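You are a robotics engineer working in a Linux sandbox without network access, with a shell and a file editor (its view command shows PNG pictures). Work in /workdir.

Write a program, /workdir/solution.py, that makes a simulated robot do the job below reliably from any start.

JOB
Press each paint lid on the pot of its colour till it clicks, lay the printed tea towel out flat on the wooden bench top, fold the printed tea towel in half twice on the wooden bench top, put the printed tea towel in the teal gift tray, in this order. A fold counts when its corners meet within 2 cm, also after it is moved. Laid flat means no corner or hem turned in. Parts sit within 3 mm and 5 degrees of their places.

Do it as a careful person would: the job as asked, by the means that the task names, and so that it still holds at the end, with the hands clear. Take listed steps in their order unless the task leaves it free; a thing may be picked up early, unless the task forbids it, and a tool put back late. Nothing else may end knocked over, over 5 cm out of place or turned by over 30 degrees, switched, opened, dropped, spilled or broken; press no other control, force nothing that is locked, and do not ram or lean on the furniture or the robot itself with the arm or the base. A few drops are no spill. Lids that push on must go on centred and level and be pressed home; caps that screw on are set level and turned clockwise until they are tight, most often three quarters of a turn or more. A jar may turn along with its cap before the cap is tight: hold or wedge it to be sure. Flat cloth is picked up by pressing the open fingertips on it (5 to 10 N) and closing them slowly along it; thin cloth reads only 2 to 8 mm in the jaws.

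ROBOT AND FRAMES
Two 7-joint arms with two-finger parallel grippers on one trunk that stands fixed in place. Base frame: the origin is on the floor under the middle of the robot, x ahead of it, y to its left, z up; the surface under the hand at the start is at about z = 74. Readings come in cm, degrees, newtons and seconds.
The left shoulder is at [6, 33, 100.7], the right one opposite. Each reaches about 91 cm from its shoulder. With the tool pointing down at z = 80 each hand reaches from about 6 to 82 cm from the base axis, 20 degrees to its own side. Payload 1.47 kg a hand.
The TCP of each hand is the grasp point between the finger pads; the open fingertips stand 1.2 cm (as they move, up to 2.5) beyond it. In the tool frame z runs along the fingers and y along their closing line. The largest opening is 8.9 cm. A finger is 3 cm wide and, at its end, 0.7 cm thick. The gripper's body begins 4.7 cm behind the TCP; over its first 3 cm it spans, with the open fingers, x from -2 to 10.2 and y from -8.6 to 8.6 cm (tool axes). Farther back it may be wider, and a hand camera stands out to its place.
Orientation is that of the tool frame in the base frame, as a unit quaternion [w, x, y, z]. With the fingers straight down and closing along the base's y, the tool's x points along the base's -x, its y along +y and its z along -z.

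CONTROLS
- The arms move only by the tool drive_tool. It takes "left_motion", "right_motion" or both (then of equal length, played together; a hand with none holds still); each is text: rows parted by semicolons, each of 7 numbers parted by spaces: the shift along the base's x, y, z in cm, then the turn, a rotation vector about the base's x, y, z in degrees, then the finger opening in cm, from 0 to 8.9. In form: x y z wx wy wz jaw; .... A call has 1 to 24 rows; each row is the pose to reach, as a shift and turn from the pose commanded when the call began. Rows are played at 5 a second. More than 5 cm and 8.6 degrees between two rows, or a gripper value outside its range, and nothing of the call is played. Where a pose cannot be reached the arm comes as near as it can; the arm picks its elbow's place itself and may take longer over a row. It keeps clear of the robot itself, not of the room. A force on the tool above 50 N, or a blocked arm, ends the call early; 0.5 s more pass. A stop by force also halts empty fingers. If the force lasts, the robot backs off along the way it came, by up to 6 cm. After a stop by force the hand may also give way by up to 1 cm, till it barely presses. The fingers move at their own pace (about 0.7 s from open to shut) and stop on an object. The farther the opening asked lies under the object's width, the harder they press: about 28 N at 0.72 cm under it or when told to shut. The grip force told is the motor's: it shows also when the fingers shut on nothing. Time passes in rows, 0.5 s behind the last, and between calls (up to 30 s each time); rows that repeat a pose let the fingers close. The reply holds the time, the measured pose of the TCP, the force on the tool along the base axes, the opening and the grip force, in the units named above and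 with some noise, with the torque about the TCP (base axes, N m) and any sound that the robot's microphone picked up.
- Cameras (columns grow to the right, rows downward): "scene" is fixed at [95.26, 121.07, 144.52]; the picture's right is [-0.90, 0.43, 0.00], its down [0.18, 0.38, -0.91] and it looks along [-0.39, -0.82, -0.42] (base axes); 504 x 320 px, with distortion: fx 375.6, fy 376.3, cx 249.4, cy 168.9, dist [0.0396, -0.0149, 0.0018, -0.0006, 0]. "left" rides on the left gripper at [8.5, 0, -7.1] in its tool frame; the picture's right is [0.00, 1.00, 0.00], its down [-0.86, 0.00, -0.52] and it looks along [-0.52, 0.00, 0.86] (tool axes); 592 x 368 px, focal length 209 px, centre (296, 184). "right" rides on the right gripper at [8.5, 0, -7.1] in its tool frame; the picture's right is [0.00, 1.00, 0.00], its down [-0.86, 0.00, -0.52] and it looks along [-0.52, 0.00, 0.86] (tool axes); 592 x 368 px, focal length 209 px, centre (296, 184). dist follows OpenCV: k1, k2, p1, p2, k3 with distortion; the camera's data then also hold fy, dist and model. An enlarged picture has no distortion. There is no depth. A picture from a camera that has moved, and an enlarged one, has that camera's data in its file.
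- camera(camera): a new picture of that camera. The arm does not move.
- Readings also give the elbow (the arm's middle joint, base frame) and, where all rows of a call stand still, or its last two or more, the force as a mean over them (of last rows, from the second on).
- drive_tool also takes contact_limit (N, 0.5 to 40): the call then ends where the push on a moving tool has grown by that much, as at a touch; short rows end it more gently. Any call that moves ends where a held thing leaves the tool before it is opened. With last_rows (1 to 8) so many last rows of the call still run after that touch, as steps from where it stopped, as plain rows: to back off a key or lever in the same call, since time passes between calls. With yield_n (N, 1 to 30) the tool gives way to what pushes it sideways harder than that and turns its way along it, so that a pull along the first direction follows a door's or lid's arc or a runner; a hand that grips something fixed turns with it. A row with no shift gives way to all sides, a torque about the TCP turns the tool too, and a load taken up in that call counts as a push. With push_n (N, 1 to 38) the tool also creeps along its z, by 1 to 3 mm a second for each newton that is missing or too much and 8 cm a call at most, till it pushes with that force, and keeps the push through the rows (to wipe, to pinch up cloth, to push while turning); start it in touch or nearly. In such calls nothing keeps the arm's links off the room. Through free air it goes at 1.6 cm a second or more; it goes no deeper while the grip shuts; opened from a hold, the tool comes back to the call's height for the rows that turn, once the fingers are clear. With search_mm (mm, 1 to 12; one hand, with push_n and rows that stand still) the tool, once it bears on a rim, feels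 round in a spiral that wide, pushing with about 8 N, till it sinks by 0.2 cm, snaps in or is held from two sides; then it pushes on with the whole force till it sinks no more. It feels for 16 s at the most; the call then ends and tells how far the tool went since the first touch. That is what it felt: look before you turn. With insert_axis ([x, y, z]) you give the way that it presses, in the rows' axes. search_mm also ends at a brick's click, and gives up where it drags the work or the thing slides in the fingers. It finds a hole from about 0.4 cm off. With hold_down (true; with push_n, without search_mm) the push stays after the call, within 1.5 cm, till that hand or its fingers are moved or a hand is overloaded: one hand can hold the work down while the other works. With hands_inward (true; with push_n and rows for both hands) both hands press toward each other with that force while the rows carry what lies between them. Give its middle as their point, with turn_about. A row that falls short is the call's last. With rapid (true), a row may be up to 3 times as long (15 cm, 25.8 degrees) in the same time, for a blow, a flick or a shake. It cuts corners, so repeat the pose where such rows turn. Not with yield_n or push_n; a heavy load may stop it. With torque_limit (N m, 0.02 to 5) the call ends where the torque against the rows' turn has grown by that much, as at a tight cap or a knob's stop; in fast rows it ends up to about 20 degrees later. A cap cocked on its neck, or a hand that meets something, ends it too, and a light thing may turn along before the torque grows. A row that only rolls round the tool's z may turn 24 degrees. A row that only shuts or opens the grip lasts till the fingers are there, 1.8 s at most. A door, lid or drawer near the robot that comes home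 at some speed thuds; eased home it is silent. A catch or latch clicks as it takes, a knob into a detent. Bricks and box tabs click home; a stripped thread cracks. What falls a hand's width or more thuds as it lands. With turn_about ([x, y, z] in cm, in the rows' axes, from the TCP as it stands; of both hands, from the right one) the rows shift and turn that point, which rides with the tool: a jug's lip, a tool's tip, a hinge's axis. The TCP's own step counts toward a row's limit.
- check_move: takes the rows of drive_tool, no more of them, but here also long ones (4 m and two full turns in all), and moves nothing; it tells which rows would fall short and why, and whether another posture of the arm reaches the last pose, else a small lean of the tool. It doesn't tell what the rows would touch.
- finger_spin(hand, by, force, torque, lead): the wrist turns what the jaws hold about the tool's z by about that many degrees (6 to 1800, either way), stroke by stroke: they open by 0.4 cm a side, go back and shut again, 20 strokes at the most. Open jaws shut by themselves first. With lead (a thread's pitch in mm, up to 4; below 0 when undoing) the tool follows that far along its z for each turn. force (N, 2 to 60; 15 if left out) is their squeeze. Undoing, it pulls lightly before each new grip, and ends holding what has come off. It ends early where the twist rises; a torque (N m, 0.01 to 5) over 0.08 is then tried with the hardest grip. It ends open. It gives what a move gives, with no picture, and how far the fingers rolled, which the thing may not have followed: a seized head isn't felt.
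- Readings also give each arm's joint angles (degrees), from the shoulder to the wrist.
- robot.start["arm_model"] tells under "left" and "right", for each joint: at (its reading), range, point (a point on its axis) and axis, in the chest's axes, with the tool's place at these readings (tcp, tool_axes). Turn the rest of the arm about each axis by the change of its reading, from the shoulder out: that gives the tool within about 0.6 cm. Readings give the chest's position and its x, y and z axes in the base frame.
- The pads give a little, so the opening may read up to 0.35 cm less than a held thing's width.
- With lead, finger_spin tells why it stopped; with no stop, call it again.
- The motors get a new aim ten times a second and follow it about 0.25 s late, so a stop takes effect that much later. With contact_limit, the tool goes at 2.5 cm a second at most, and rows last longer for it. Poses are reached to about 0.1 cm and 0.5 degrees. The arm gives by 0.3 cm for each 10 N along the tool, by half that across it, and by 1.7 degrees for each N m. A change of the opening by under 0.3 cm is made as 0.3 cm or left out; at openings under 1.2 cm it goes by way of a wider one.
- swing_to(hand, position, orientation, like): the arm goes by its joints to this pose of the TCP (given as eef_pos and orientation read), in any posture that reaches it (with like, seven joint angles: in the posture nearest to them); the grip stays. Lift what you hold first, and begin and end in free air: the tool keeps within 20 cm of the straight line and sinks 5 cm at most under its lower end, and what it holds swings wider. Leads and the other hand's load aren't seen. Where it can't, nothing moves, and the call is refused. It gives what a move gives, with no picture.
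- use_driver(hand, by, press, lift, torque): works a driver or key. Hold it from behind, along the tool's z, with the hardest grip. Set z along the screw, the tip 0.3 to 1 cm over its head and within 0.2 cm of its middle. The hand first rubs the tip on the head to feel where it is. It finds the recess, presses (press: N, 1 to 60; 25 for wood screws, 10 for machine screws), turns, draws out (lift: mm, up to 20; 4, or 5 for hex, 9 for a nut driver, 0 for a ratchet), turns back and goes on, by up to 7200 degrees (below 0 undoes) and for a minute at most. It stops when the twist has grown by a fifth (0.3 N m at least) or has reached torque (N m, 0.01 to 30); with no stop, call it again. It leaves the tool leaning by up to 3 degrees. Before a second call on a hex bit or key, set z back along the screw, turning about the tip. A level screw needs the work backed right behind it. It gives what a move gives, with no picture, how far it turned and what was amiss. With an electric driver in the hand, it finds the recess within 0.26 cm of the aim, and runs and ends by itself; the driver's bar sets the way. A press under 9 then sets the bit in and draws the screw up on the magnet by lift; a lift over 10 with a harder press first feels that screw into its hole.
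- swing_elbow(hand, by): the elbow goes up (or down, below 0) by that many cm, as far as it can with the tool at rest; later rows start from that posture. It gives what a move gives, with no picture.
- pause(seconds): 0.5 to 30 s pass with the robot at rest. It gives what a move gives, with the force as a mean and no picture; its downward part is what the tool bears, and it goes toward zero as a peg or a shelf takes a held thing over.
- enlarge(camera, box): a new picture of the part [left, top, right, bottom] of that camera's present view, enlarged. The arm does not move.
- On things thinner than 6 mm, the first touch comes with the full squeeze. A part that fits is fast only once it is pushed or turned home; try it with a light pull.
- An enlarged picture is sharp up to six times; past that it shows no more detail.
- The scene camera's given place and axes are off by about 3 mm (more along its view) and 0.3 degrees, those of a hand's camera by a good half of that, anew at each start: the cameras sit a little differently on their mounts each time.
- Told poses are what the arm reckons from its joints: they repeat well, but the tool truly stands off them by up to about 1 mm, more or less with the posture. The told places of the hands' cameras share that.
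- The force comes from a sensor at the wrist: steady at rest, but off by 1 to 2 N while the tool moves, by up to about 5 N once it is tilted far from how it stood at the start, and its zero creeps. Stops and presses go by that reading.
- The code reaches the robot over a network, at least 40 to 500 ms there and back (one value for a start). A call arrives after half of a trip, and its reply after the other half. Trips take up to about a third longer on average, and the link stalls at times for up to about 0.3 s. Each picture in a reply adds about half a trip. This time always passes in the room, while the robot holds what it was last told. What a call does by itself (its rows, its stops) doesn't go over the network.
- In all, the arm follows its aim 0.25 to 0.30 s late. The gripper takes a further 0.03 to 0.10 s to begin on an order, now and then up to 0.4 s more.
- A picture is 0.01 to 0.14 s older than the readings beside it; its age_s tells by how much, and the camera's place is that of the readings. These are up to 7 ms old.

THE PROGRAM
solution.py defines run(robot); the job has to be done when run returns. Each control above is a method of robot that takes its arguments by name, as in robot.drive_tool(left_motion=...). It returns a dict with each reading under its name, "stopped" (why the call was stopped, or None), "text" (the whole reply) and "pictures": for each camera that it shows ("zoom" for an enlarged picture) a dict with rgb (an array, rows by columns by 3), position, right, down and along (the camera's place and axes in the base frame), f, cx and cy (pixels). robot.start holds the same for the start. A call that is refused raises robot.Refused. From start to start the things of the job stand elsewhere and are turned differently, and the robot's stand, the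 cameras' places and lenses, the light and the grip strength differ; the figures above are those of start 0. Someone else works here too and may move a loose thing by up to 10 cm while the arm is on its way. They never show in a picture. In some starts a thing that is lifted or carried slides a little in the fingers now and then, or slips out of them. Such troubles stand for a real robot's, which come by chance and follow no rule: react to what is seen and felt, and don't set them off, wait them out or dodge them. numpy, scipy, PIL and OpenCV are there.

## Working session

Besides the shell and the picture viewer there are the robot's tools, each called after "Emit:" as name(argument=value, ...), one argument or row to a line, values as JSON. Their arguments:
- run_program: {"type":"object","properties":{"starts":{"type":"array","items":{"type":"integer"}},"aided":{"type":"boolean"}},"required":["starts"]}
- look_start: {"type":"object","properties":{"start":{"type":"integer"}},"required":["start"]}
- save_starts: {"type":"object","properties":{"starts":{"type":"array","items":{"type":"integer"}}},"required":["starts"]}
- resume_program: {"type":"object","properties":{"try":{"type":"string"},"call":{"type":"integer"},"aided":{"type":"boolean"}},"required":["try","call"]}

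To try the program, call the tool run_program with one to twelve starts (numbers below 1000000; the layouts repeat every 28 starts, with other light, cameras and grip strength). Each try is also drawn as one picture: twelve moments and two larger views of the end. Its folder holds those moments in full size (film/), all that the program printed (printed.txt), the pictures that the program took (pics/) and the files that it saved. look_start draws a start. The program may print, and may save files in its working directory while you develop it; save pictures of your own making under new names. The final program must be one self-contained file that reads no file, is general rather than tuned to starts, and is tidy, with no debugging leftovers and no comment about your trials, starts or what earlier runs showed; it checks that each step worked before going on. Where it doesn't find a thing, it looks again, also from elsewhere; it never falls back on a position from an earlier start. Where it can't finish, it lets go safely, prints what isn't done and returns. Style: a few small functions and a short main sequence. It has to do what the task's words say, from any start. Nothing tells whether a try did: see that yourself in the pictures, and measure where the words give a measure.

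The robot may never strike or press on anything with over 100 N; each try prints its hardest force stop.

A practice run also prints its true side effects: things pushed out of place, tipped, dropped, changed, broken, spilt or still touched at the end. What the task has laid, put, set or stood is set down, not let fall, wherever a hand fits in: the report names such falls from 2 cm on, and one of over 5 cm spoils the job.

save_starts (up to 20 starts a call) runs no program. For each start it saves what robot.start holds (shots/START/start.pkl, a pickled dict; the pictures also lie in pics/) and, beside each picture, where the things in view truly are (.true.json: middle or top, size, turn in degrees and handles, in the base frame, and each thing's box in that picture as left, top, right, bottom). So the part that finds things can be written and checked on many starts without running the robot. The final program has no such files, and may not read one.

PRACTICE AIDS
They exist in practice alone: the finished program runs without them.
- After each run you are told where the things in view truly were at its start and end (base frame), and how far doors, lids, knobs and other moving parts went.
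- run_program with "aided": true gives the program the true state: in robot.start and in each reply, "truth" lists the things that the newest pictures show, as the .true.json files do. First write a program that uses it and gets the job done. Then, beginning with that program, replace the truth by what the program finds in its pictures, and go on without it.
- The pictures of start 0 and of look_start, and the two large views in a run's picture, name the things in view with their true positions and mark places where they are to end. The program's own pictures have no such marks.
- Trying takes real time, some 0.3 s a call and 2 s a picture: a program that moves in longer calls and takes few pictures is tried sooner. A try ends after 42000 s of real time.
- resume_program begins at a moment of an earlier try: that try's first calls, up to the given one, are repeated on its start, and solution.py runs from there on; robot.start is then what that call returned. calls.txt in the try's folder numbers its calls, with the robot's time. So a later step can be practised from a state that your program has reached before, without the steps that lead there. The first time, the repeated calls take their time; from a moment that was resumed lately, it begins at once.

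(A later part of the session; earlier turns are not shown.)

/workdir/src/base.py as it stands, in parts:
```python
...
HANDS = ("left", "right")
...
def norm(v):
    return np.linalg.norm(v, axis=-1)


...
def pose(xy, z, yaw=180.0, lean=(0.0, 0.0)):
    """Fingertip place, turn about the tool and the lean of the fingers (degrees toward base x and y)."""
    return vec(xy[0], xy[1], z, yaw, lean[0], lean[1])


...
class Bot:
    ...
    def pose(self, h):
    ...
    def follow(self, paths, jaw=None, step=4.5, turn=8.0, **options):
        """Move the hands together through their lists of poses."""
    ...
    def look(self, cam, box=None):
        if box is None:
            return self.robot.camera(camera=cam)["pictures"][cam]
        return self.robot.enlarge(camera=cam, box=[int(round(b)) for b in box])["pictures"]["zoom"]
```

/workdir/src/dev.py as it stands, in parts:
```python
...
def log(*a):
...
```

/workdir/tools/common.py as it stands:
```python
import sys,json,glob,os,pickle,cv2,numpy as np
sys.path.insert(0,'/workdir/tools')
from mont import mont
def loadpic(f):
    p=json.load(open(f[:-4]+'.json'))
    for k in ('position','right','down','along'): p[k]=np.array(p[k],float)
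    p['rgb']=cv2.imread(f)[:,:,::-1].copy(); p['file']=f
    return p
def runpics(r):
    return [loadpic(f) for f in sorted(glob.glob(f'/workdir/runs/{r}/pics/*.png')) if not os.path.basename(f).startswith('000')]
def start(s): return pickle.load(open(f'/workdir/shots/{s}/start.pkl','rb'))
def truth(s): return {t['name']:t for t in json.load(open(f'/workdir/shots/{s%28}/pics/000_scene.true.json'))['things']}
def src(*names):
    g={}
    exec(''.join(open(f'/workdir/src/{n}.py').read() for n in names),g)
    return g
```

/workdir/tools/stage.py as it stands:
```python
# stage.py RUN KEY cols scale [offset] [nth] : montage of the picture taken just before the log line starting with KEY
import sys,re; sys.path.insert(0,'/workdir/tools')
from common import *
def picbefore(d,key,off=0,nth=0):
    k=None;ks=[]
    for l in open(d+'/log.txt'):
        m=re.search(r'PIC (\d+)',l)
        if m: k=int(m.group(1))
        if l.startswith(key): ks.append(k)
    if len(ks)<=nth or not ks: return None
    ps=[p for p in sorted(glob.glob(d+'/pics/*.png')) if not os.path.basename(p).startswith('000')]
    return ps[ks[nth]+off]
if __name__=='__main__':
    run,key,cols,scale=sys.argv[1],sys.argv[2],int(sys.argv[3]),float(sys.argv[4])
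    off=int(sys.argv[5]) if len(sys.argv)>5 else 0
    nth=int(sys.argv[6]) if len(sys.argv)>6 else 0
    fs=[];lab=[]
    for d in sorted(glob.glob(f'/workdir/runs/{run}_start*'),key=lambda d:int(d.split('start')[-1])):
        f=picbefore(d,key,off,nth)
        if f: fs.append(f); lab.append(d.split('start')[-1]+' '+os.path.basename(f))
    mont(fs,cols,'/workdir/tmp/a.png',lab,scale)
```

```bash
cd /workdir && cat tools/mont.py; sed -n 40,75p runs/006_start12/log.txt | cut -c1-330; ls runs/006_start12 runs/006_start12/pics | head -70; python3 tools/stage.py 006 FLAT 3 0.9
```

```text
import cv2,sys,numpy as np
def mont(ims,cols,out,labels=None,scale=1):
    ims=[cv2.imread(i) if isinstance(i,str) else i for i in ims]
    if scale!=1: ims=[cv2.resize(i,None,fx=scale,fy=scale,interpolation=cv2.INTER_AREA if scale<1 else cv2.INTER_CUBIC) for i in ims]
    h=max(i.shape[0] for i in ims); w=max(i.shape[1] for i in ims)
    rows=(len(ims)+cols-1)//cols
    M=np.zeros((rows*h,cols*w,3),np.uint8)
    for k,i in enumerate(ims):
        if i.ndim==2: i=cv2.cvtColor(i,cv2.COLOR_GRAY2BGR)
        r,c=divmod(k,cols); M[r*h:r*h+i.shape[0],c*w:c*w+i.shape[1]]=i
        if labels: cv2.putText(M,str(labels[k]),(c*w+4,r*h+16),0,0.5,(0,255,255),1)
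    cv2.imwrite(out,M)
if __name__=='__main__':
    out,cols,scale=sys.argv[1],int(sys.argv[2]),float(sys.argv[3])
    fs=sys.argv[4:]
    mont(fs,cols,out,[f[-34:] for f in fs],scale)
#35 [969] t=78.8  r n=3 [48.07, -20.9, 74.14, 162.98, 0.03, 0.23] F[-0.6, 0.3, 5.5] w0.28 j7=25 |   
#36 [974] PIC 10 right [[29.0, 20.6, 81.0], [51.0, -0.2, 74.1], [29.2, -33.4, 74.3], [49.8, -21.4, 75.5]] 0.55 81.0
#37 [997] t=80.5  r n=3 [48.01, -20.95, 77.0, 162.98, 0.13, 0.1] F[0.1, 0.2, -0.4] w0.28 j7=28 |   
#38 [1001] PIC 11 right [[29.0, 20.6, 81.0], [51.0, -0.2, 74.1], [29.2, -33.4, 74.3], [49.7, -21.4, 78.3]] 0.56 81.0
TAKE 3 attempt 0 z 78.3 w 0.28 [45.86, 21.16, 22.72, 2.18]
#39 [1062] t=84.7  l n=12 [58.22, 15.35, 111.98, 83.68, 0.16, -0.01] F[0.0, 0.0, 0.5] w1.08 j7=-89 | r n=12 [58.26, -24.8, 112.03, 129.18, -0.04, -0.36] F[0.4, 0.3, -0.4] w0.25 j7=56 |   
#40 [1066] PIC 12 scene [[58.8, 17.1, 113.0], [58.4, 16.1, 80.0], [59.7, -29.4, 80.9], [59.0, -25.7, 113.8]] 0.21 113.8
#41 [1069] PIC 13 left [[58.8, 17.1, 112.9], [58.9, 16.0, 80.1], [58.8, -29.5, 80.9], [59.0, -25.7, 113.8]] 0.22 113.8
#42 [1074] PIC 14 right [[58.8, 17.1, 112.9], [56.6, 16.0, 80.0], [56.9, -29.4, 80.9], [59.0, -25.7, 113.8]] 0.22 113.8
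#43 [1151] t=90.8  l n=18 [26.39, 15.31, 75.27, 83.51, -0.01, -0.16] F[0.3, 0.2, 0.6] w1.08 j7=-38 | r n=18 [26.39, -25.02, 75.13, 128.66, -0.0, 0.26] F[0.4, 0.0, 0.1] w0.28 j7=79 |   
#44 [1172] t=92.5  l n=2 [26.38, 15.32, 75.26, 83.51, -0.01, -0.16] F[0.3, 0.3, 0.6] w3.97 j7=-38 | r n=2 [26.37, -25.02, 75.12, 128.66, -0.0, 0.26] F[0.2, 0.1, 0.0] w3.97 j7=79 |   
#45 [1187] t=94.7  l n=7 [25.31, 23.28, 100.17, 83.51, 0.15, -0.17] F[0.3, 0.1, 0.5] w3.97 j7=-43 | r n=7 [25.31, -33.06, 100.08, 128.66, 0.1, 0.46] F[0.4, 0.0, 0.0] w3.97 j7=67 |   
#46 [1200] t=100.2  r n=24 [31.39, -13.04, 106.89, 318.78, 0.08, 0.21] F[0.2, 0.3, -0.2] w8.87 j7=-72 |   
#47 [1204] t=101.9  r n=4 [32.37, -9.69, 108.06, 350.13, -0.21, 0.25] F[0.3, 0.0, -0.4] w8.87 j7=-98 |   
#48 [1206] PIC 15 right [[24.4, 17.5, 75.6], [58.1, 16.2, 74.1], [56.4, -30.5, 74.9], [22.3, -26.8, 74.3]] 0.9 77.8
FLAT {'name': 'printed tea towel', 'centre': [41.5, -5.7, 74.4], 'corners': [[22.3, -26.8, 74.3], [56.4, -30.5, 74.9], [58.7, 16.8, 75.3], [24.4, 17.5, 75.6]], 'top_z': 77.8, 'own_corners': [[24.4, 17.5, 75.6], [58.1, 16.2, 74.1], [56.4, -30.5, 74.9], [22.3, -26.8, 74.3]], 'lies_open': 0.9}
#49 [1222] t=107.9  l n=24 [56.67, 14.35, 76.05, 175.64, -0.01, -0.23] F[0.3, -0.3, 0.6] w4.50 j7=-2 | r n=24 [55.11, -28.42, 75.92, 175.76, -0.46, -0.1] F[0.2, 0.3, -0.3] w4.53 j7=33 |   
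#50 [1245] t=109.8  l n=3 [56.67, 14.28, 74.21, 175.64, 0.22, -0.12] F[0.4, -0.2, 3.6] w4.50 j7=-3 | r n=3 [55.3, -28.79, 74.45, 175.64, 0.21, -0.58] F[-0.9, -5.2, 10.0] w4.87 j7=35 |   
#51 [1400] t=120.9  l n=3 [56.75, 14.15, 74.35, 175.64, 0.33, -0.36] F[0.2, -1.2, 5.3] w0.65 j7=-3 | r n=3 [55.04, -28.41, 74.2, 175.76, -0.22, 0.24] F[0.3, -0.1, 0.6] w0.00 j7=35 |   
#52 [1404] PIC 16 left [[24.6, 19.1, 75.4], [57.2, 14.9, 74.0], [56.4, -29.9, 74.1], [22.4, -26.9, 74.4]] 0.91 77.7
#53 [1408] PIC 17 right [[24.6, 19.1, 75.4], [57.2, 14.9, 74.0], [56.4, -29.9, 74.1], [22.4, -26.9, 74.4]] 0.91 77.7
#54 [1425] t=122.9  l n=3 [56.63, 14.32, 77.06, 175.64, 0.11, -0.23] F[0.4, -0.3, 0.2] w0.25 j7=-2 | r n=3 [55.08, -28.44, 77.13, 175.76, -0.22, 0.24] F[0.2, 0.3, -0.2] w0.00 j7=31 |   
#55 [1484] t=128.0  l n=19 [25.63, 15.43, 75.19, 175.64, 0.11, -0.12] F[0.5, 0.1, 0.9] w0.25 j7=53 | r n=19 [23.83, -24.89, 75.15, 175.76, 0.11, -0.23] F[0.1, 0.1, -0.3] w0.00 j7=66 |   
#56 [1487] PIC 18 right [[23.3, 20.6, 74.9], [25.7, 17.0, 74.3], [55.4, -14.8, 74.5], [24.5, -27.8, 74.5]] 0.57 77.5
#57 [1504] t=129.8  l n=2 [25.63, 15.46, 75.19, 175.64, 0.0, 0.0] F[0.4, 0.3, 0.5] w4.03 j7=53 | r n=2 [23.86, -24.89, 75.18, 175.76, 0.22, -0.12] F[0.1, 0.1, -0.2] w4.00 j7=66 |   
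#58 [1518] t=132.0  l n=7 [24.64, 23.38, 100.11, 175.76, 0.22, -0.12] F[0.0, -0.1, 0.3] w4.03 j7=47 | r n=7 [22.84, -32.93, 100.24, 175.76, 0.34, -0.13] F[0.4, 0.2, -0.2] w4.00 j7=50 |   
#59 [1529] t=137.1  r n=22 [30.35, -9.69, 99.97, 350.24, 0.47, 0.08] F[0.3, -0.1, -0.4] w8.87 j7=-73 |   
#60 [1531] PIC 19 right [[23.2, 20.6, 74.8], [25.3, 17.2, 74.4], [55.4, -14.8, 74.5], [24.5, -27.8, 74.5]] 0.58 77.4
FOLD1 {'name': 'printed tea towel', 'centre': [33.9, -2.3, 74.6], 'corners': [[23.2, 20.6, 74.8], [24.5, -27.8, 74.5], [55.4, -14.8, 74.5], [36.4, 20.1, 75.5]], 'top_z': 77.4, 'own_corners': [[23.2, 20.6, 74.8], [25.3, 17.2, 74.4], [55.4, -14.8, 74.5], [24.5, -27.8, 74.5]], 'lies_open': 0.58}
#61 [1535] t=139.5  l n=6 [34.3, 45.27, 100.05, 180.11, -0.11, 0.11] F[0.6, -0.2, 0.0] w4.03 j7=22 |   
#62 [1547] t=145.1  r n=24 [42.16, -17.3, 87.27, 163.45, 0.58, 0.03] F[0.0, 0.1, -0.5] w4.50 j7=77 |   
#63 [1560] t=148.8  r n=15 [47.06, -20.47, 74.13, 85.54, 0.15, -0.33] F[0.3, 0.1, -0.2] w4.50 j7=146 |   
#64 [1585] t=151.3  r n=3 [47.04, -20.42, 74.19, 85.54, 0.24, -0.09] F[-0.2, 0.1, 2.7] w0.25 j7=146 |   
#65 [1588] PIC 20 right [[23.3, 20.5, 74.9], [25.3, 17.1, 74.4], [54.7, -16.5, 74.3], [25.7, -28.2, 74.5]] 0.57 76.9
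#66 [1604] t=152.9  r n=3 [47.0, -20.45, 77.04, 85.54, 0.24, -0.09] F[0.1, 0.2, -0.3] w0.25 j7=143 |   
#67 [1671] t=158.9  r n=24 [31.24, 16.98, 75.62, 86.11, -0.24, 0.09] F[0.3, 0.1, -0.2] w0.25 j7=131 |   
runs/006_start12:
calls.txt
film
film.png
log.txt
pics
printed.txt
solution.py
truth000.json
truth001.json
truth002.json
truth003.json
truth004.json
truth005.json
truth006.json
truth007.json
truth008.json
truth009.json
truth010.json
truth011.json
truth012.json
truth013.json
truth014.json
truth015.json
truth016.json
truth017.json
truth018.json
truth019.json
truth020.json
truth021.json
truth022.json
truth023.json
truth024.json

runs/006_start12/pics:
000_left.json
000_left.png
000_right.json
000_right.png
000_scene.json
000_scene.png
002_left.json
002_left.png
006_left.json
006_left.png
014_left.json
014_left.png
018_left.json
018_left.png
020_left.json
020_left.png
026_right.json
026_right.png
030_right.json
030_right.png
032_right.json
032_right.png
034_scene.json
034_scene.png
040_right.json
040_right.png
046_right.json
046_right.png
048_right.json
048_right.png
051_scene.json
051_scene.png
052_left.json
052_left.png
053_right.json
```

View /workdir/tmp/a.png

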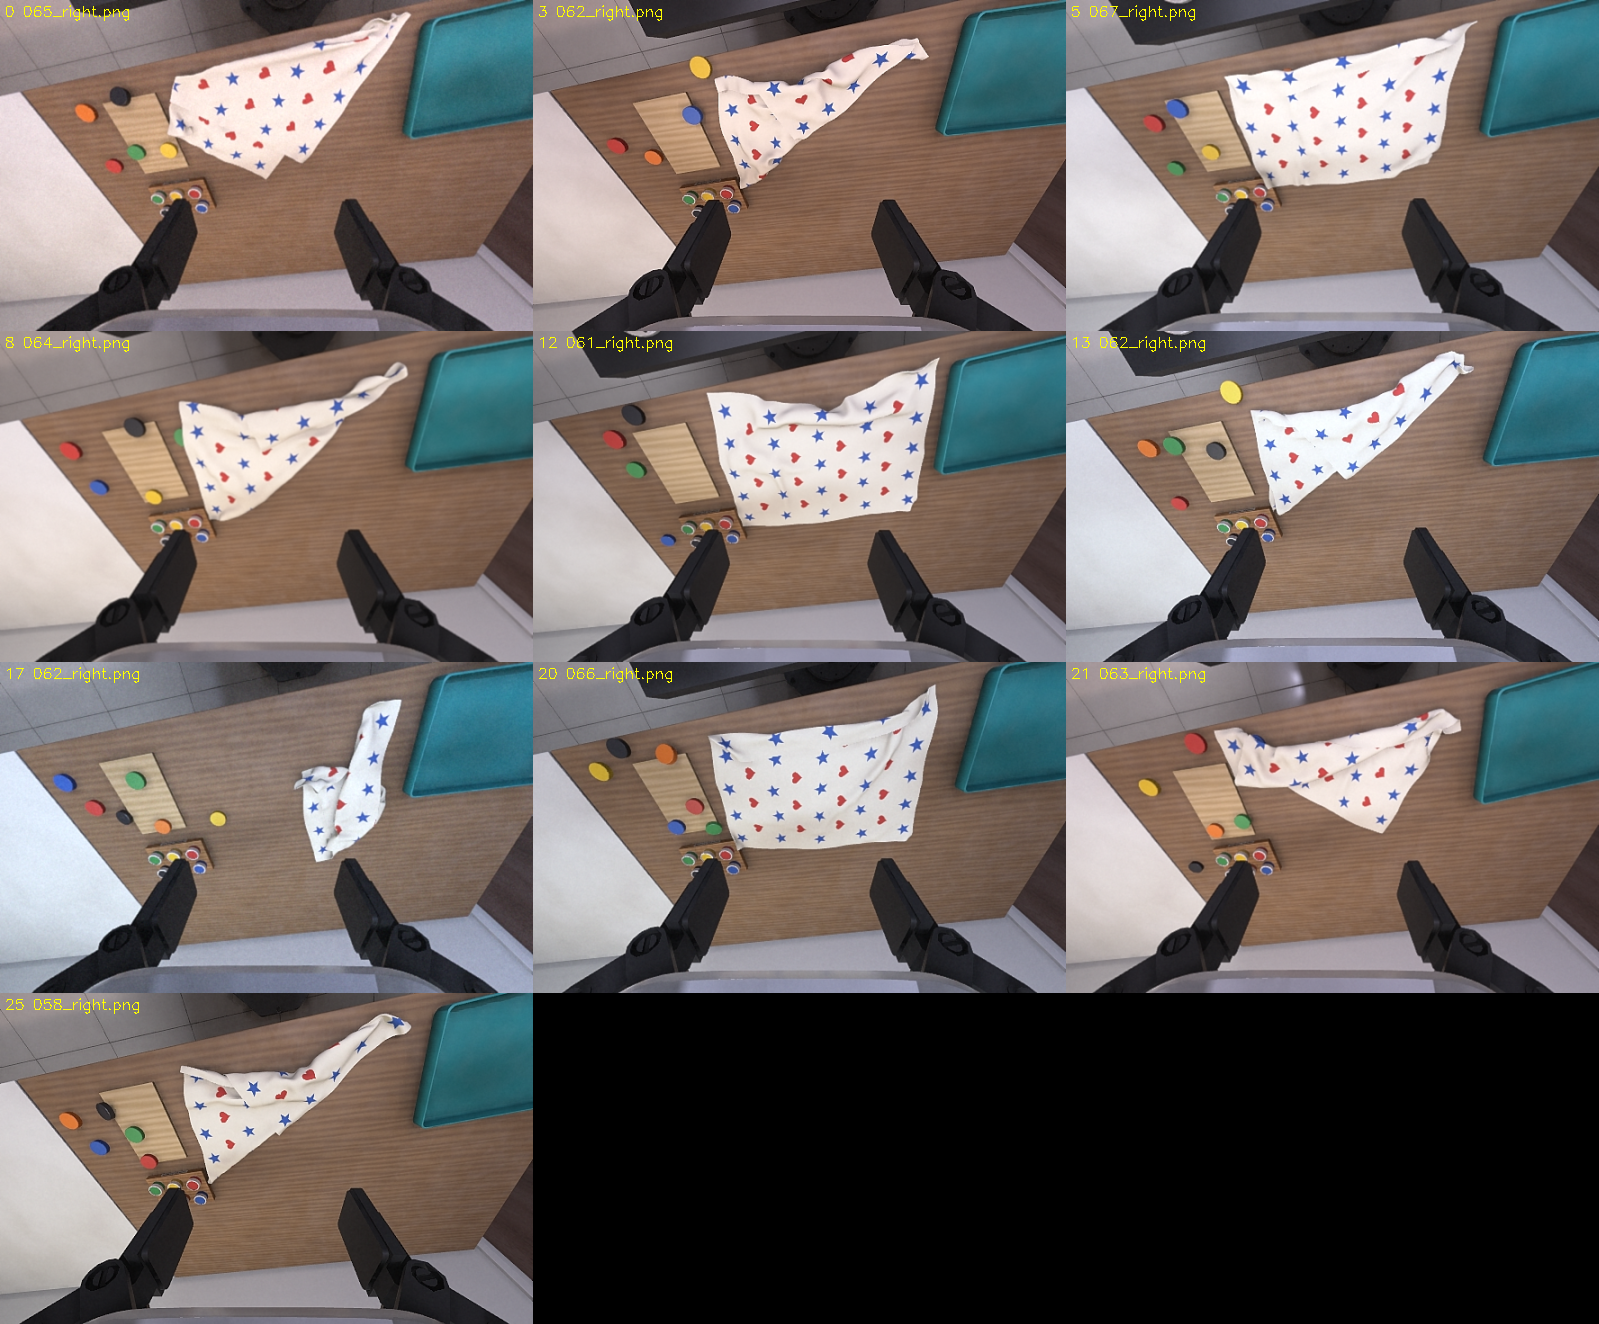

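```bash
cd /workdir && python3 tools/stage.py 006 length 3 0.9
```

```text
(no output)
```

View /workdir/tmp/a.png

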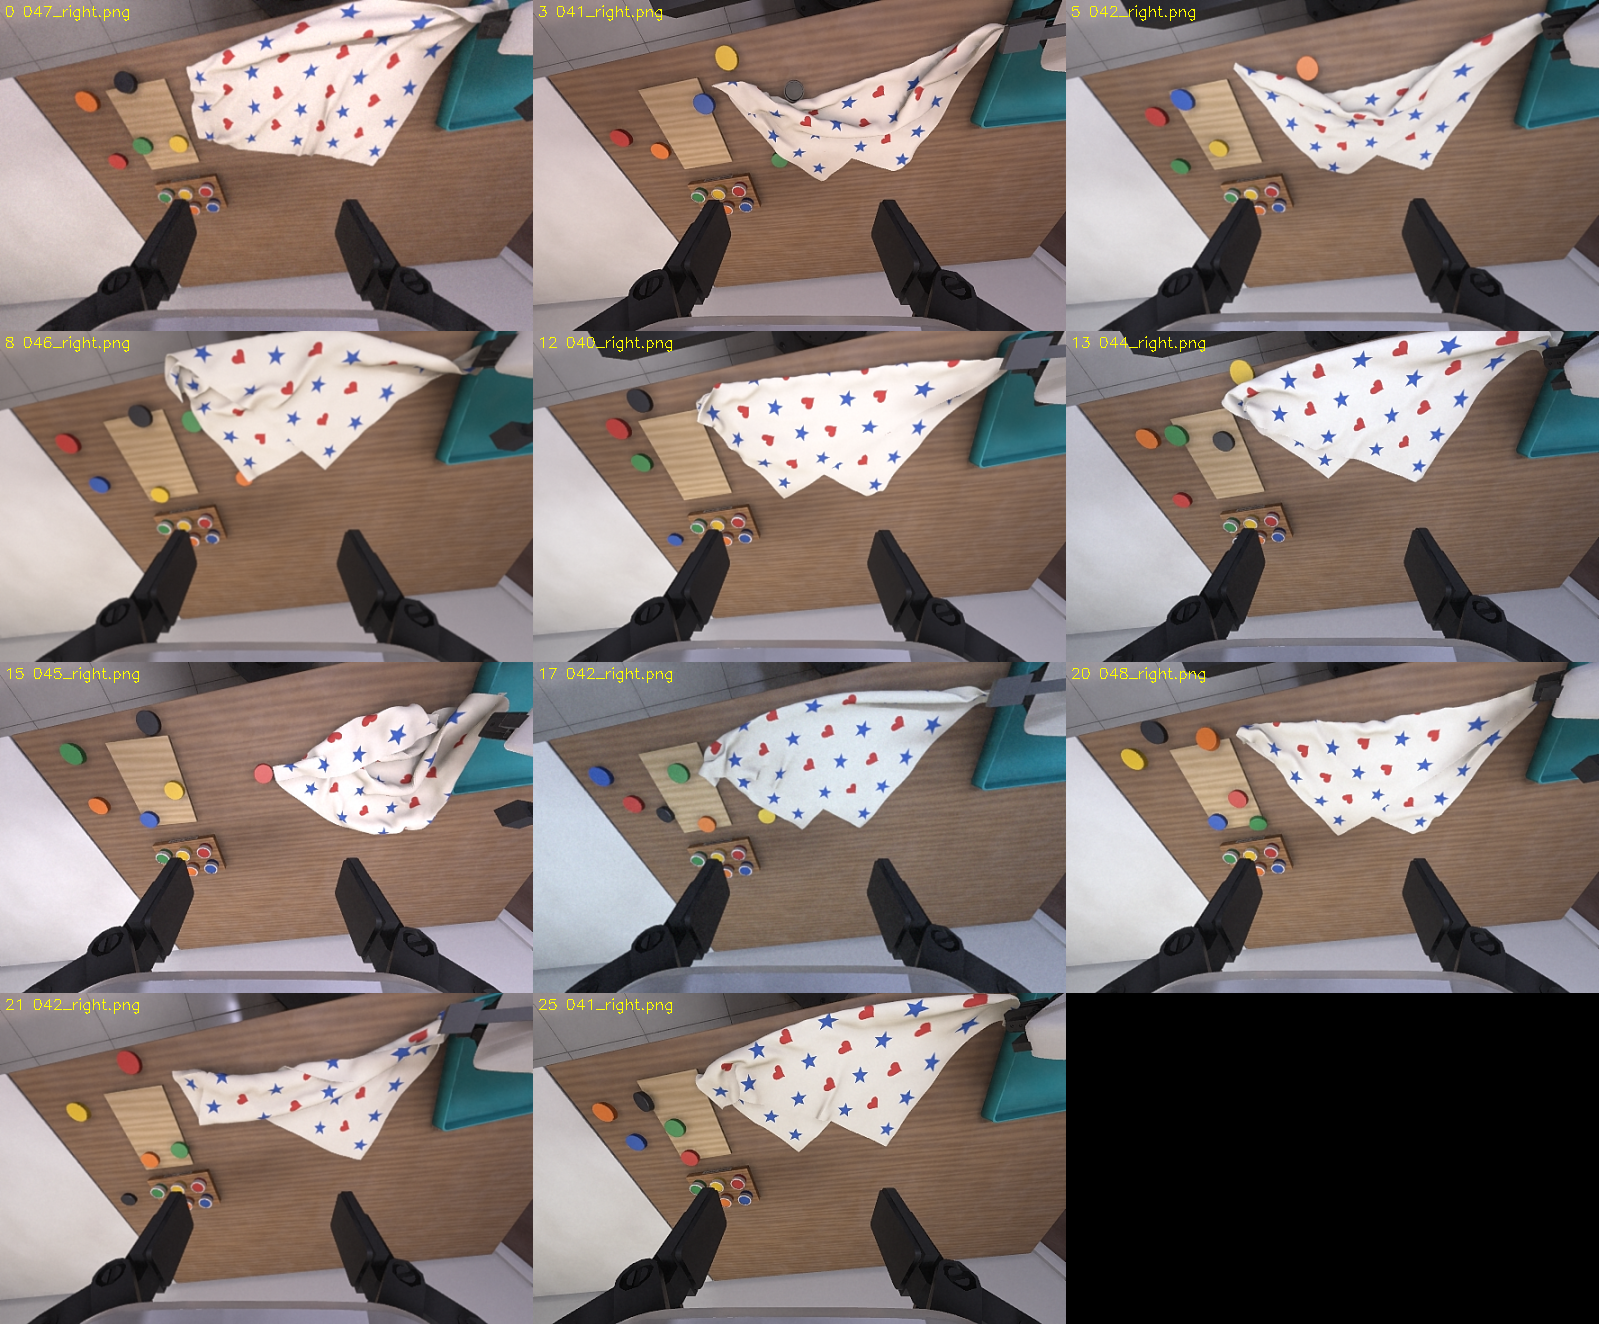

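```bash
cd /workdir && sed -n 44,52p runs/006_start12/calls.txt | cut -c1-160; python3 - <<'E'
import sys; sys.path.insert(0,'tools')
from common import *
for s in range(28):
    t=truth(s)
    b=t['wooden bench top']['top']; tr=t['towel tray']; 
    ps=[v for k,v in t.items() if 'set' in k or 'board' in k]
    print(s,b[:2],tr['top'][:2],tr.get('turn'),[(p.get('top') or p.get('centre'))[:2] for p in ps],t['printed tea towel']['centre'][:2])
print(t['towel tray'],ps)
E
```

```text
44 92.5 s drive_tool
45 94.7 s drive_tool
46 100.2 s drive_tool
47 101.9 s drive_tool
48 102.1 s camera
49 107.9 s drive_tool
50 109.8 s drive_tool
51 120.9 s drive_tool
52 121.0 s camera
0 [67.3, -7.8] [40.1, 30.5] None [[60.3, -43.8], [41.3, -44.8]] [69.3, 38.0]
1 [72.3, -12.8] [44.8, 27.6] None [[46.3, -49.8]] [77.2, 37.0]
2 [62.3, -22.8] [36.3, 16.3] None [[36.3, -59.8], [55.3, -58.8]] [63.6, 24.0]
3 [62.3, -12.8] [35.8, 26.5] None [[36.3, -49.8], [55.3, -48.8]] [63.3, 34.2]
4 [67.3, -17.8] [40.8, 24.3] None [[41.3, -54.8], [60.3, -53.8]] [67.7, 31.5]
5 [62.3, -2.8] [34.7, 37.5] None [[55.3, -38.8], [36.3, -40.6]] [64.8, 44.6]
6 [72.3, -2.8] [45.7, 36.4] None [[47.5, -38.4], [65.3, -38.8]] [73.3, 43.2]
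7 [67.3, -27.8] [42.1, 11.2] None [[41.3, -64.8]] [69.6, 17.8]
8 [67.3, -12.8] [41.8, 26.5] None [[41.3, -49.8], [60.3, -48.8]] [69.1, 32.6]
9 [62.3, -22.8] [35.2, 19.1] None [[36.3, -59.8]] [63.1, 25.1]
10 [62.3, -2.8] [34.5, 38.9] None [[37.5, -41.4], [55.3, -38.8]] [62.6, 42.3]
11 [67.3, -22.8] [41.7, 15.7] None [[42.4, -57.4]] [66.5, 24.3]
12 [62.3, -2.8] [36.1, 35.8] None [[55.3, -38.8], [36.3, -39.8]] [62.9, 39.2]
13 [62.3, -2.8] [36.1, 39.4] None [[36.3, -39.8]] [63.6, 40.9]
14 [72.3, -12.8] [45.8, 28.3] None [[46.3, -49.8]] [74.0, 37.8]
15 [67.3, 2.2] [41.3, 42.2] None [[40.6, -34.2], [60.3, -33.8]] [70.9, 49.1]
16 [67.3, -22.8] [40.2, 18.8] None [[41.3, -59.8]] [69.5, 24.6]
17 [72.3, -12.8] [45.5, 26.9] None [[46.3, -49.8]] [73.4, 36.8]
18 [72.3, -27.8] [46.3, 12.8] None [[46.3, -64.8]] [72.6, 19.2]
19 [72.3, -22.8] [45.0, 17.9] None [[48.3, -60.8]] [73.8, 23.8]
20 [62.3, -12.8] [34.6, 30.4] None [[36.3, -49.8]] [62.5, 30.0]
21 [67.3, -17.8] [40.4, 21.4] None [[43.0, -54.7], [60.3, -53.8]] [70.1, 29.2]
22 [62.3, -12.8] [35.1, 28.1] None [[34.1, -50.7], [55.3, -48.8]] [62.6, 34.8]
23 [72.3, -2.8] [46.0, 36.8] None [[46.3, -39.8], [65.3, -38.8]] [73.0, 44.3]
24 [62.3, -12.8] [35.1, 28.4] None [[37.6, -48.7], [55.3, -48.8]] [63.2, 34.3]
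25 [72.3, -2.8] [44.9, 37.5] None [[46.3, -39.8], [65.3, -38.8]] [76.2, 46.7]
26 [62.3, -12.8] [36.2, 27.4] None [[36.3, -49.8], [55.3, -48.8]] [63.5, 31.4]
27 [72.3, -12.8] [45.1, 26.6] None [[46.3, -49.8], [65.3, -48.8]] [75.0, 35.4]
{'name': 'towel tray', 'top': [45.1, 26.6, 74.4], 'size': [29.2, 21.7], 'yaw': -93.0} [{'name': 'lid board', 'centre': [46.3, -49.8, 74.4], 'size': [12.6, 19.0, 0.9], 'yaw': -90.0, 'tilt': 0, 'foot_top_z': [74.0, 74.9], 'box': [291, 164, 327, 194]}, {'name': 'paint set', 'centre': [65.3, -48.8, 76.1], 'size': [16.4, 11.0, 4.2], 'yaw': -90.0, 'tilt': 0, 'foot_top_z': [74.0, 78.2], 'box': [325, 175, 353, 207]}]
```

```bash
cd /workdir; python3 - <<'E'
import sys; sys.path.insert(0,'tools')
from common import *
for s in range(28):
    t=truth(s)
    b=t['wooden bench top']['top']
    print(s,b[:2],sorted([round(v['centre'][1]-b[1]) for k,v in t.items() if 'paint lid' in k])[-2:], end=' | ')
E
cat tools/fake.py; grep -h "TAKE\|KITE\|Error" runs/006_start{18,15,17,21}/log.txt | cut -c1-150
```

```text
0 [67.3, -7.8] [-33, -18] | 1 [72.3, -12.8] [-33, -24] | 2 [62.3, -22.8] [-21, -19] | 3 [62.3, -12.8] [-19, -14] | 4 [67.3, -17.8] [-34, -22] | 5 [62.3, -2.8] [-16, -14] | 6 [72.3, -2.8] [-32, -14] | 7 [67.3, -27.8] [-33, -25] | 8 [67.3, -12.8] [-26, -19] | 9 [62.3, -22.8] [-26, -16] | 10 [62.3, -2.8] [-24, -18] | 11 [67.3, -22.8] [-27, -19] | 12 [62.3, -2.8] [-22, -14] | 13 [62.3, -2.8] [-26, -25] | 14 [72.3, -12.8] [-39, -19] | 15 [67.3, 2.2] [-32, -13] | 16 [67.3, -22.8] [-26, -13] | 17 [72.3, -12.8] [-36, -22] | 18 [72.3, -27.8] [-31, -16] | 19 [72.3, -22.8] [-18, -18] | 20 [62.3, -12.8] [-34, -32] | 21 [67.3, -17.8] [-32, -18] | 22 [62.3, -12.8] [-27, -19] | 23 [72.3, -2.8] [-25, -16] | 24 [62.3, -12.8] [-32, -29] | 25 [72.3, -2.8] [-40, -23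] | 26 [62.3, -12.8] [-18, -13] | 27 [72.3, -12.8] [-33, -23] | """Kinematic stand-in for the robot: catches coding slips and row-limit refusals before a real try."""
import sys; sys.path.insert(0,'/workdir/tools')
from common import *
from scipy.spatial.transform import Rotation as Rot
class Fake:
    class Refused(Exception): pass
    def __init__(s,k):
        s.start=start(k); s.start['truth']=list(truth(k).values()); s.st=dict(s.start); s.t=0
    def drive_tool(s,**kw):
        st=dict(s.st); lim=3 if kw.get('rapid') else 1
        for h in('left','right'):
            if h+'_motion' not in kw: continue
            rows=np.array([[float(v) for v in r.split()] for r in kw[h+'_motion'].split(';')])
            assert len(rows)<=24 and rows[:,6].min()>=0 and rows[:,6].max()<=8.9
            pr=np.zeros(7)
            for r in rows:
                assert np.linalg.norm(r[:3]-pr[:3])<=5*lim,(h,r,pr)
                assert np.degrees((Rot.from_rotvec(r[3:6],degrees=True)*Rot.from_rotvec(pr[3:6],degrees=True).inv()).magnitude())<=8.6*lim,(h,r,pr)
                j=list(st[h+'_joint angles']); j[6]+=(1 if h=='left' else -1)*(Rot.from_rotvec(r[3:6],degrees=True)*Rot.from_rotvec(pr[3:6],degrees=True).inv()).as_rotvec(degrees=True)[2]; st[h+'_joint angles']=j
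                pr=r
            st[h+'_eef_pos']=list(np.array(st[h+'_eef_pos'])+pr[:3])
            w,x,y,z=st[h+'_orientation']; q=(Rot.from_rotvec(pr[3:6],degrees=True)*Rot.from_quat([x,y,z,w])).as_quat(); st[h+'_orientation']=[q[3],*q[:3]]
            st[h+'_width']=max(pr[6],0.3)
        s.t+=len(rows)*.2+.8; st['time_s']=s.t; s.st=st
        return st
    def camera(s,camera): return s.st
    def _pic(s,camera):
        return dict(s.start['pictures'][camera])
    def camera(s,camera): return {'pictures':{camera:s._pic(camera)}}
    def enlarge(s,camera,box): return {'pictures':{'zoom':s._pic(camera)}}
TAKE 0 attempt 0 z 74.1 w 0.0 [8.95, 12.36, 19.0, 18.56]
TAKE 0 attempt 1 z 74.1 w 0.0 [9.89, 12.53, 18.7, 18.61]
TAKE 0 attempt 2 z 74.1 w 0.0 [10.52, 12.38, 18.2, 18.35]
    raise RuntimeError("no corner")
RuntimeError: no corner
TAKE 0 attempt 0 z 74.1 w 0.24 [4.49, 4.03, 6.98, 11.26]
KITE [12.59, 3.17, 31.44, 32.79]
TAKE 3 attempt 0 z 74.7 w 0.28 [23.71, 32.0, 1.96, 4.73]
TAKE 2 attempt 0 z 75.1 w 0.0 [25.46, 16.03, 16.45, 26.7]
TAKE 2 attempt 1 z 75.1 w 0.0 [26.24, 16.71, 17.63, 27.56]
TAKE 2 attempt 2 z 75.1 w 0.0 [26.41, 16.88, 17.77, 27.64]
    raise RuntimeError("no corner")
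RuntimeError: no corner
TAKE 0 attempt 0 z 77.0 w 0.16 [2.97, 5.23, 20.04, 8.0]
KITE [3.0, 28.58, 39.85, 30.5]
TAKE 2 attempt 0 z 74.4 w 0.23 [36.62, 21.59, 4.27, 14.08]
TAKE 3 attempt 0 z 74.6 w 0.07 [39.83, 15.55, 20.47, 4.25]
TAKE 1 attempt 0 z 74.7 w 0.17 [5.62, 4.0, 9.02, 18.19]
KITE [27.53, 4.0, 33.97, 39.23]
TAKE 3 attempt 0 z 77.9 w 0.28 [21.05, 36.23, 11.5, 2.9]
TAKE 2 attempt 0 z 74.5 w 3.95 [37.96, 40.54, 5.09, 8.37]
```

```bash
cd /workdir && cat > src/e7.py <<'E'


def run(robot):
    try:
        b = Bot(robot)
        xs, gap = [(30, 13.5), (38, 13.5), (30, 20), (38, 20)][START % 4]
        b.follow({"left": [pose((xs + gap, 9), 95, 180)], "right": [pose((xs, -25), 95, 350)]})
        for yaw, ln, lf in ((355, 0, 0), (355, 20, 0), (355, 20, -12), (180, 42, 0)):
            P = lambda y, wide=0: {"left": [pose((xs + gap, y + wide), 80, 180, (lf, 0))], "right": [pose((xs, y - wide), 80, yaw, (ln, 0))]}
            b.follow(P(-8, 15))
            for ys in (range(-8, -40, -5), range(-8, 30, 5)):
                out = []
                for y in ys:
                    g = P(y)
                    b.follow(g)
                    err = [round(float(norm(b.pose(h)[:3] - g[h][0][:3])), 1) for h in HANDS]
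                    out.append((y, *err))
                    if max(err) > 1.5 or b.state["stopped"]:
                        out.append([l[:230] for l in b.state["text"].splitlines() if "reach" in l or "meet" in l or "stopped" in l])
                        break
                log(xs, gap, yaw, ln, lf, out, b.state["left_elbow"], b.state["right_elbow"])
                b.look("scene")
                b.follow(P(-8))
            b.follow(P(-8, 15))
    except Exception:
        log(_tb.format_exc())
E
cat src/base.py src/geom.py src/dev.py src/e7.py > solution.py
```

```text
(no output)
```

Emit:
run_program(
  starts=[12,5,10,15],
  aided=true,
)

```text
start 12: the program ran to its end; ended at 115 s after 71 calls; force stops 0; side effects: none; picture: runs/009_start12/film.png
truly, at the start (base frame, cm): red paint lid middle [27.5, -51.0, 74.6], turned 132.0 degrees; yellow paint lid middle [41.5, -16.6, 74.6], turned -153.0 degrees; green paint lid middle [35.0, -50.6, 74.6], turned -86.0 degrees; blue paint lid middle [58.0, -55.3, 74.6], turned -26.0 degrees; orange paint lid middle [36.7, -25.1, 74.6], turned -79.0 degrees; black paint lid middle [23.6, -43.7, 74.6], turned -62.0 degrees; printed tea towel middle [62.9, 39.2, 76.0], its own corners [[65.7, 46.7, 74.1], [58.7, 44.1, 74.1], [63.8, 41.3, 74.8], [64.3, 45.7, 75.2]], 21% lying open; wooden bench top top [62.3, -2.8, 74.0], turned 90.0 degrees; towel tray top [36.1, 35.8, 74.4], turned -88.0 degrees; paint set middle [55.3, -38.8, 76.1], turned -90.0 degrees; lid board middle [36.3, -39.8, 74.4], turned -90.0 degrees; teal gift tray middle [36.1, 35.8, 75.7], turned -88.0 degrees
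truly, at the end (base frame, cm): red paint lid middle [27.5, -51.0, 74.6], turned 132.0 degrees; yellow paint lid middle [41.5, -16.6, 74.6], turned -153.0 degrees; green paint lid middle [35.0, -50.6, 74.6], turned -86.0 degrees; blue paint lid middle [58.0, -55.3, 74.6], turned -26.0 degrees; orange paint lid middle [36.7, -25.1, 74.6], turned -79.0 degrees; black paint lid middle [23.6, -43.7, 74.6], turned -62.0 degrees; printed tea towel middle [62.9, 39.2, 76.0], its own corners [[65.7, 46.7, 74.1], [58.7, 44.1, 74.1], [63.8, 41.3, 74.8], [64.3, 45.7, 75.2]], 21% lying open; wooden bench top top [62.3, -2.8, 74.0], turned 90.0 degrees; towel tray top [36.1, 35.8, 74.4], turned -88.0 degrees; lid board middle [36.3, -39.8, 74.4], turned -90.0 degrees; teal gift tray middle [36.1, 35.8, 75.7], turned -88.0 degrees; paint set middle [55.3, -38.8, 76.1], turned -90.0 degrees

start 5: the program ran to its end; ended at 105 s after 67 calls; force stops 0; side effects: none; picture: runs/009_start5/film.png
truly, at the start (base frame, cm): red paint lid middle [31.1, -52.5, 74.6], turned -98.0 degrees; yellow paint lid middle [40.1, -42.3, 75.5], turned 172.0 degrees; green paint lid middle [43.4, -54.8, 74.6], turned -79.0 degrees; orange paint lid middle [27.8, -18.4, 74.6], turned -151.0 degrees; black paint lid middle [40.5, -16.3, 74.6], turned 35.0 degrees; printed tea towel middle [64.8, 44.6, 76.0], its own corners [[69.6, 51.0, 74.1], [62.2, 50.5, 74.1], [66.2, 46.4, 74.8], [68.0, 50.5, 75.3]], 21% lying open; wooden bench top top [62.3, -2.8, 74.0], turned 90.0 degrees; towel tray top [34.7, 37.5, 74.4], turned -88.0 degrees; paint set middle [55.3, -38.8, 76.1], turned -90.0 degrees; lid board middle [36.3, -40.6, 74.4], turned -90.0 degrees; teal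 gift tray middle [34.7, 37.5, 75.7], turned -88.0 degrees
truly, at the end (base frame, cm): yellow paint lid middle [40.1, -42.3, 75.5], turned 172.0 degrees; green paint lid middle [43.4, -54.8, 74.6], turned -79.0 degrees; blue paint lid middle [28.9, -44.2, 75.5], turned -168.0 degrees; orange paint lid middle [27.8, -18.4, 74.6], turned -151.0 degrees; black paint lid middle [40.5, -16.3, 74.6], turned 35.0 degrees; printed tea towel middle [64.8, 44.6, 76.0], its own corners [[69.6, 51.0, 74.1], [62.2, 50.5, 74.1], [66.2, 46.4, 74.8], [68.0, 50.5, 75.3]], 21% lying open; wooden bench top top [62.3, -2.8, 74.0], turned 90.0 degrees; towel tray top [34.7, 37.5, 74.4], turned -88.0 degrees; lid board middle [36.3, -40.6, 74.4], turned -90.0 degrees; paint set middle [55.3, -38.8, 76.1], turned -90.0 degrees; teal gift tray middle [34.7, 37.5, 75.7], turned -88.0 degrees

start 10: the program ran to its end; ended at 102 s after 69 calls; force stops 0; side effects: none; picture: runs/009_start10/film.png
truly, at the start (base frame, cm): red paint lid middle [33.1, -56.5, 74.6], turned 138.0 degrees; yellow paint lid middle [28.5, -26.5, 74.6], turned -31.0 degrees; green paint lid middle [42.2, -57.1, 74.6], turned 23.0 degrees; blue paint lid middle [52.4, -21.1, 74.6], turned 87.0 degrees; orange paint lid middle [24.5, -44.9, 74.6], turned 155.0 degrees; black paint lid middle [24.7, -34.8, 74.6], turned 55.0 degrees; printed tea towel middle [62.6, 42.3, 76.0], its own corners [[65.2, 49.9, 74.1], [58.3, 47.1, 74.1], [63.5, 44.4, 74.8], [63.9, 48.8, 75.1]], 21% lying open; wooden bench top top [62.3, -2.8, 74.0], turned 90.0 degrees; towel tray top [34.5, 38.9, 74.4], turned -90.0 degrees; lid board middle [37.5, -41.4, 74.4], turned -90.0 degrees; paint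 set middle [55.3, -38.8, 76.1], turned -90.0 degrees; teal gift tray middle [34.5, 38.9, 75.7], turned -90.0 degrees
truly, at the end (base frame, cm): red paint lid middle [33.1, -56.5, 74.6], turned 138.0 degrees; yellow paint lid middle [28.5, -26.5, 74.6], turned -31.0 degrees; green paint lid middle [42.2, -57.1, 74.6], turned 23.0 degrees; blue paint lid middle [52.4, -21.1, 74.6], turned 87.0 degrees; orange paint lid middle [24.5, -44.9, 74.6], turned 155.0 degrees; black paint lid middle [24.7, -34.8, 74.6], turned 55.0 degrees; printed tea towel middle [62.6, 42.3, 76.0], its own corners [[65.2, 49.9, 74.1], [58.3, 47.1, 74.1], [63.5, 44.4, 74.8], [63.9, 48.8, 75.1]], 21% lying open; wooden bench top top [62.3, -2.8, 74.0], turned 90.0 degrees; towel tray top [34.5, 38.9, 74.4], turned -90.0 degrees; lid board middle [37.5, -41.4, 74.4], turned -90.0 degrees; paint set middle [55.3, -38.8, 76.1], turned -90.0 degrees; teal gift tray middle [34.5, 38.9, 75.7], turned -90.0 degrees

start 15: the program ran to its end; ended at 100 s after 71 calls; force stops 0; side effects: none; picture: runs/009_start15/film.png
truly, at the start (base frame, cm): red paint lid middle [41.8, -10.6, 74.6], turned 68.0 degrees; yellow paint lid middle [41.8, -30.1, 75.5], turned 25.0 degrees; green paint lid middle [31.5, -47.5, 74.6], turned 105.0 degrees; blue paint lid middle [47.7, -38.9, 75.5], turned -3.0 degrees; orange paint lid middle [42.6, -49.3, 74.6], turned 27.0 degrees; black paint lid middle [29.0, -29.9, 74.6], turned 145.0 degrees; printed tea towel middle [70.9, 49.1, 76.0], its own corners [[76.7, 54.5, 74.1], [69.4, 55.4, 74.1], [72.6, 50.6, 74.8], [75.1, 54.3, 75.3]], 21% lying open; wooden bench top top [67.3, 2.2, 74.0], turned 90.0 degrees; towel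 tray top [41.3, 42.2, 74.4], turned -91.0 degrees; teal gift tray middle [41.3, 42.2, 75.7], turned -91.0 degrees; lid board middle [40.6, -34.2, 74.4], turned -94.0 degrees; paint set middle [60.3, -33.8, 76.1], turned -90.0 degrees
truly, at the end (base frame, cm): red paint lid middle [41.8, -10.6, 74.6], turned 68.0 degrees; yellow paint lid middle [41.8, -30.1, 75.5], turned 25.0 degrees; green paint lid middle [31.5, -47.5, 74.6], turned 105.0 degrees; blue paint lid middle [47.7, -38.9, 75.5], turned -3.0 degrees; orange paint lid middle [42.6, -49.3, 74.6], turned 27.0 degrees; black paint lid middle [29.0, -29.9, 74.6], turned 145.0 degrees; printed tea towel middle [70.9, 49.1, 76.0], its own corners [[76.7, 54.5, 74.1], [69.4, 55.4, 74.1], [72.6, 50.6, 74.8], [75.1, 54.3, 75.3]], 21% lying open; wooden bench top top [67.3, 2.2, 74.0], turned 90.0 degrees; towel tray top [41.3, 42.2, 74.4], turned -91.0 degrees; lid board middle [40.6, -34.2, 74.4], turned -94.0 degrees; paint set middle [60.3, -33.8, 76.1], turned -90.0 degrees; teal gift tray middle [41.3, 42.2, 75.7], turned -91.0 degrees
```

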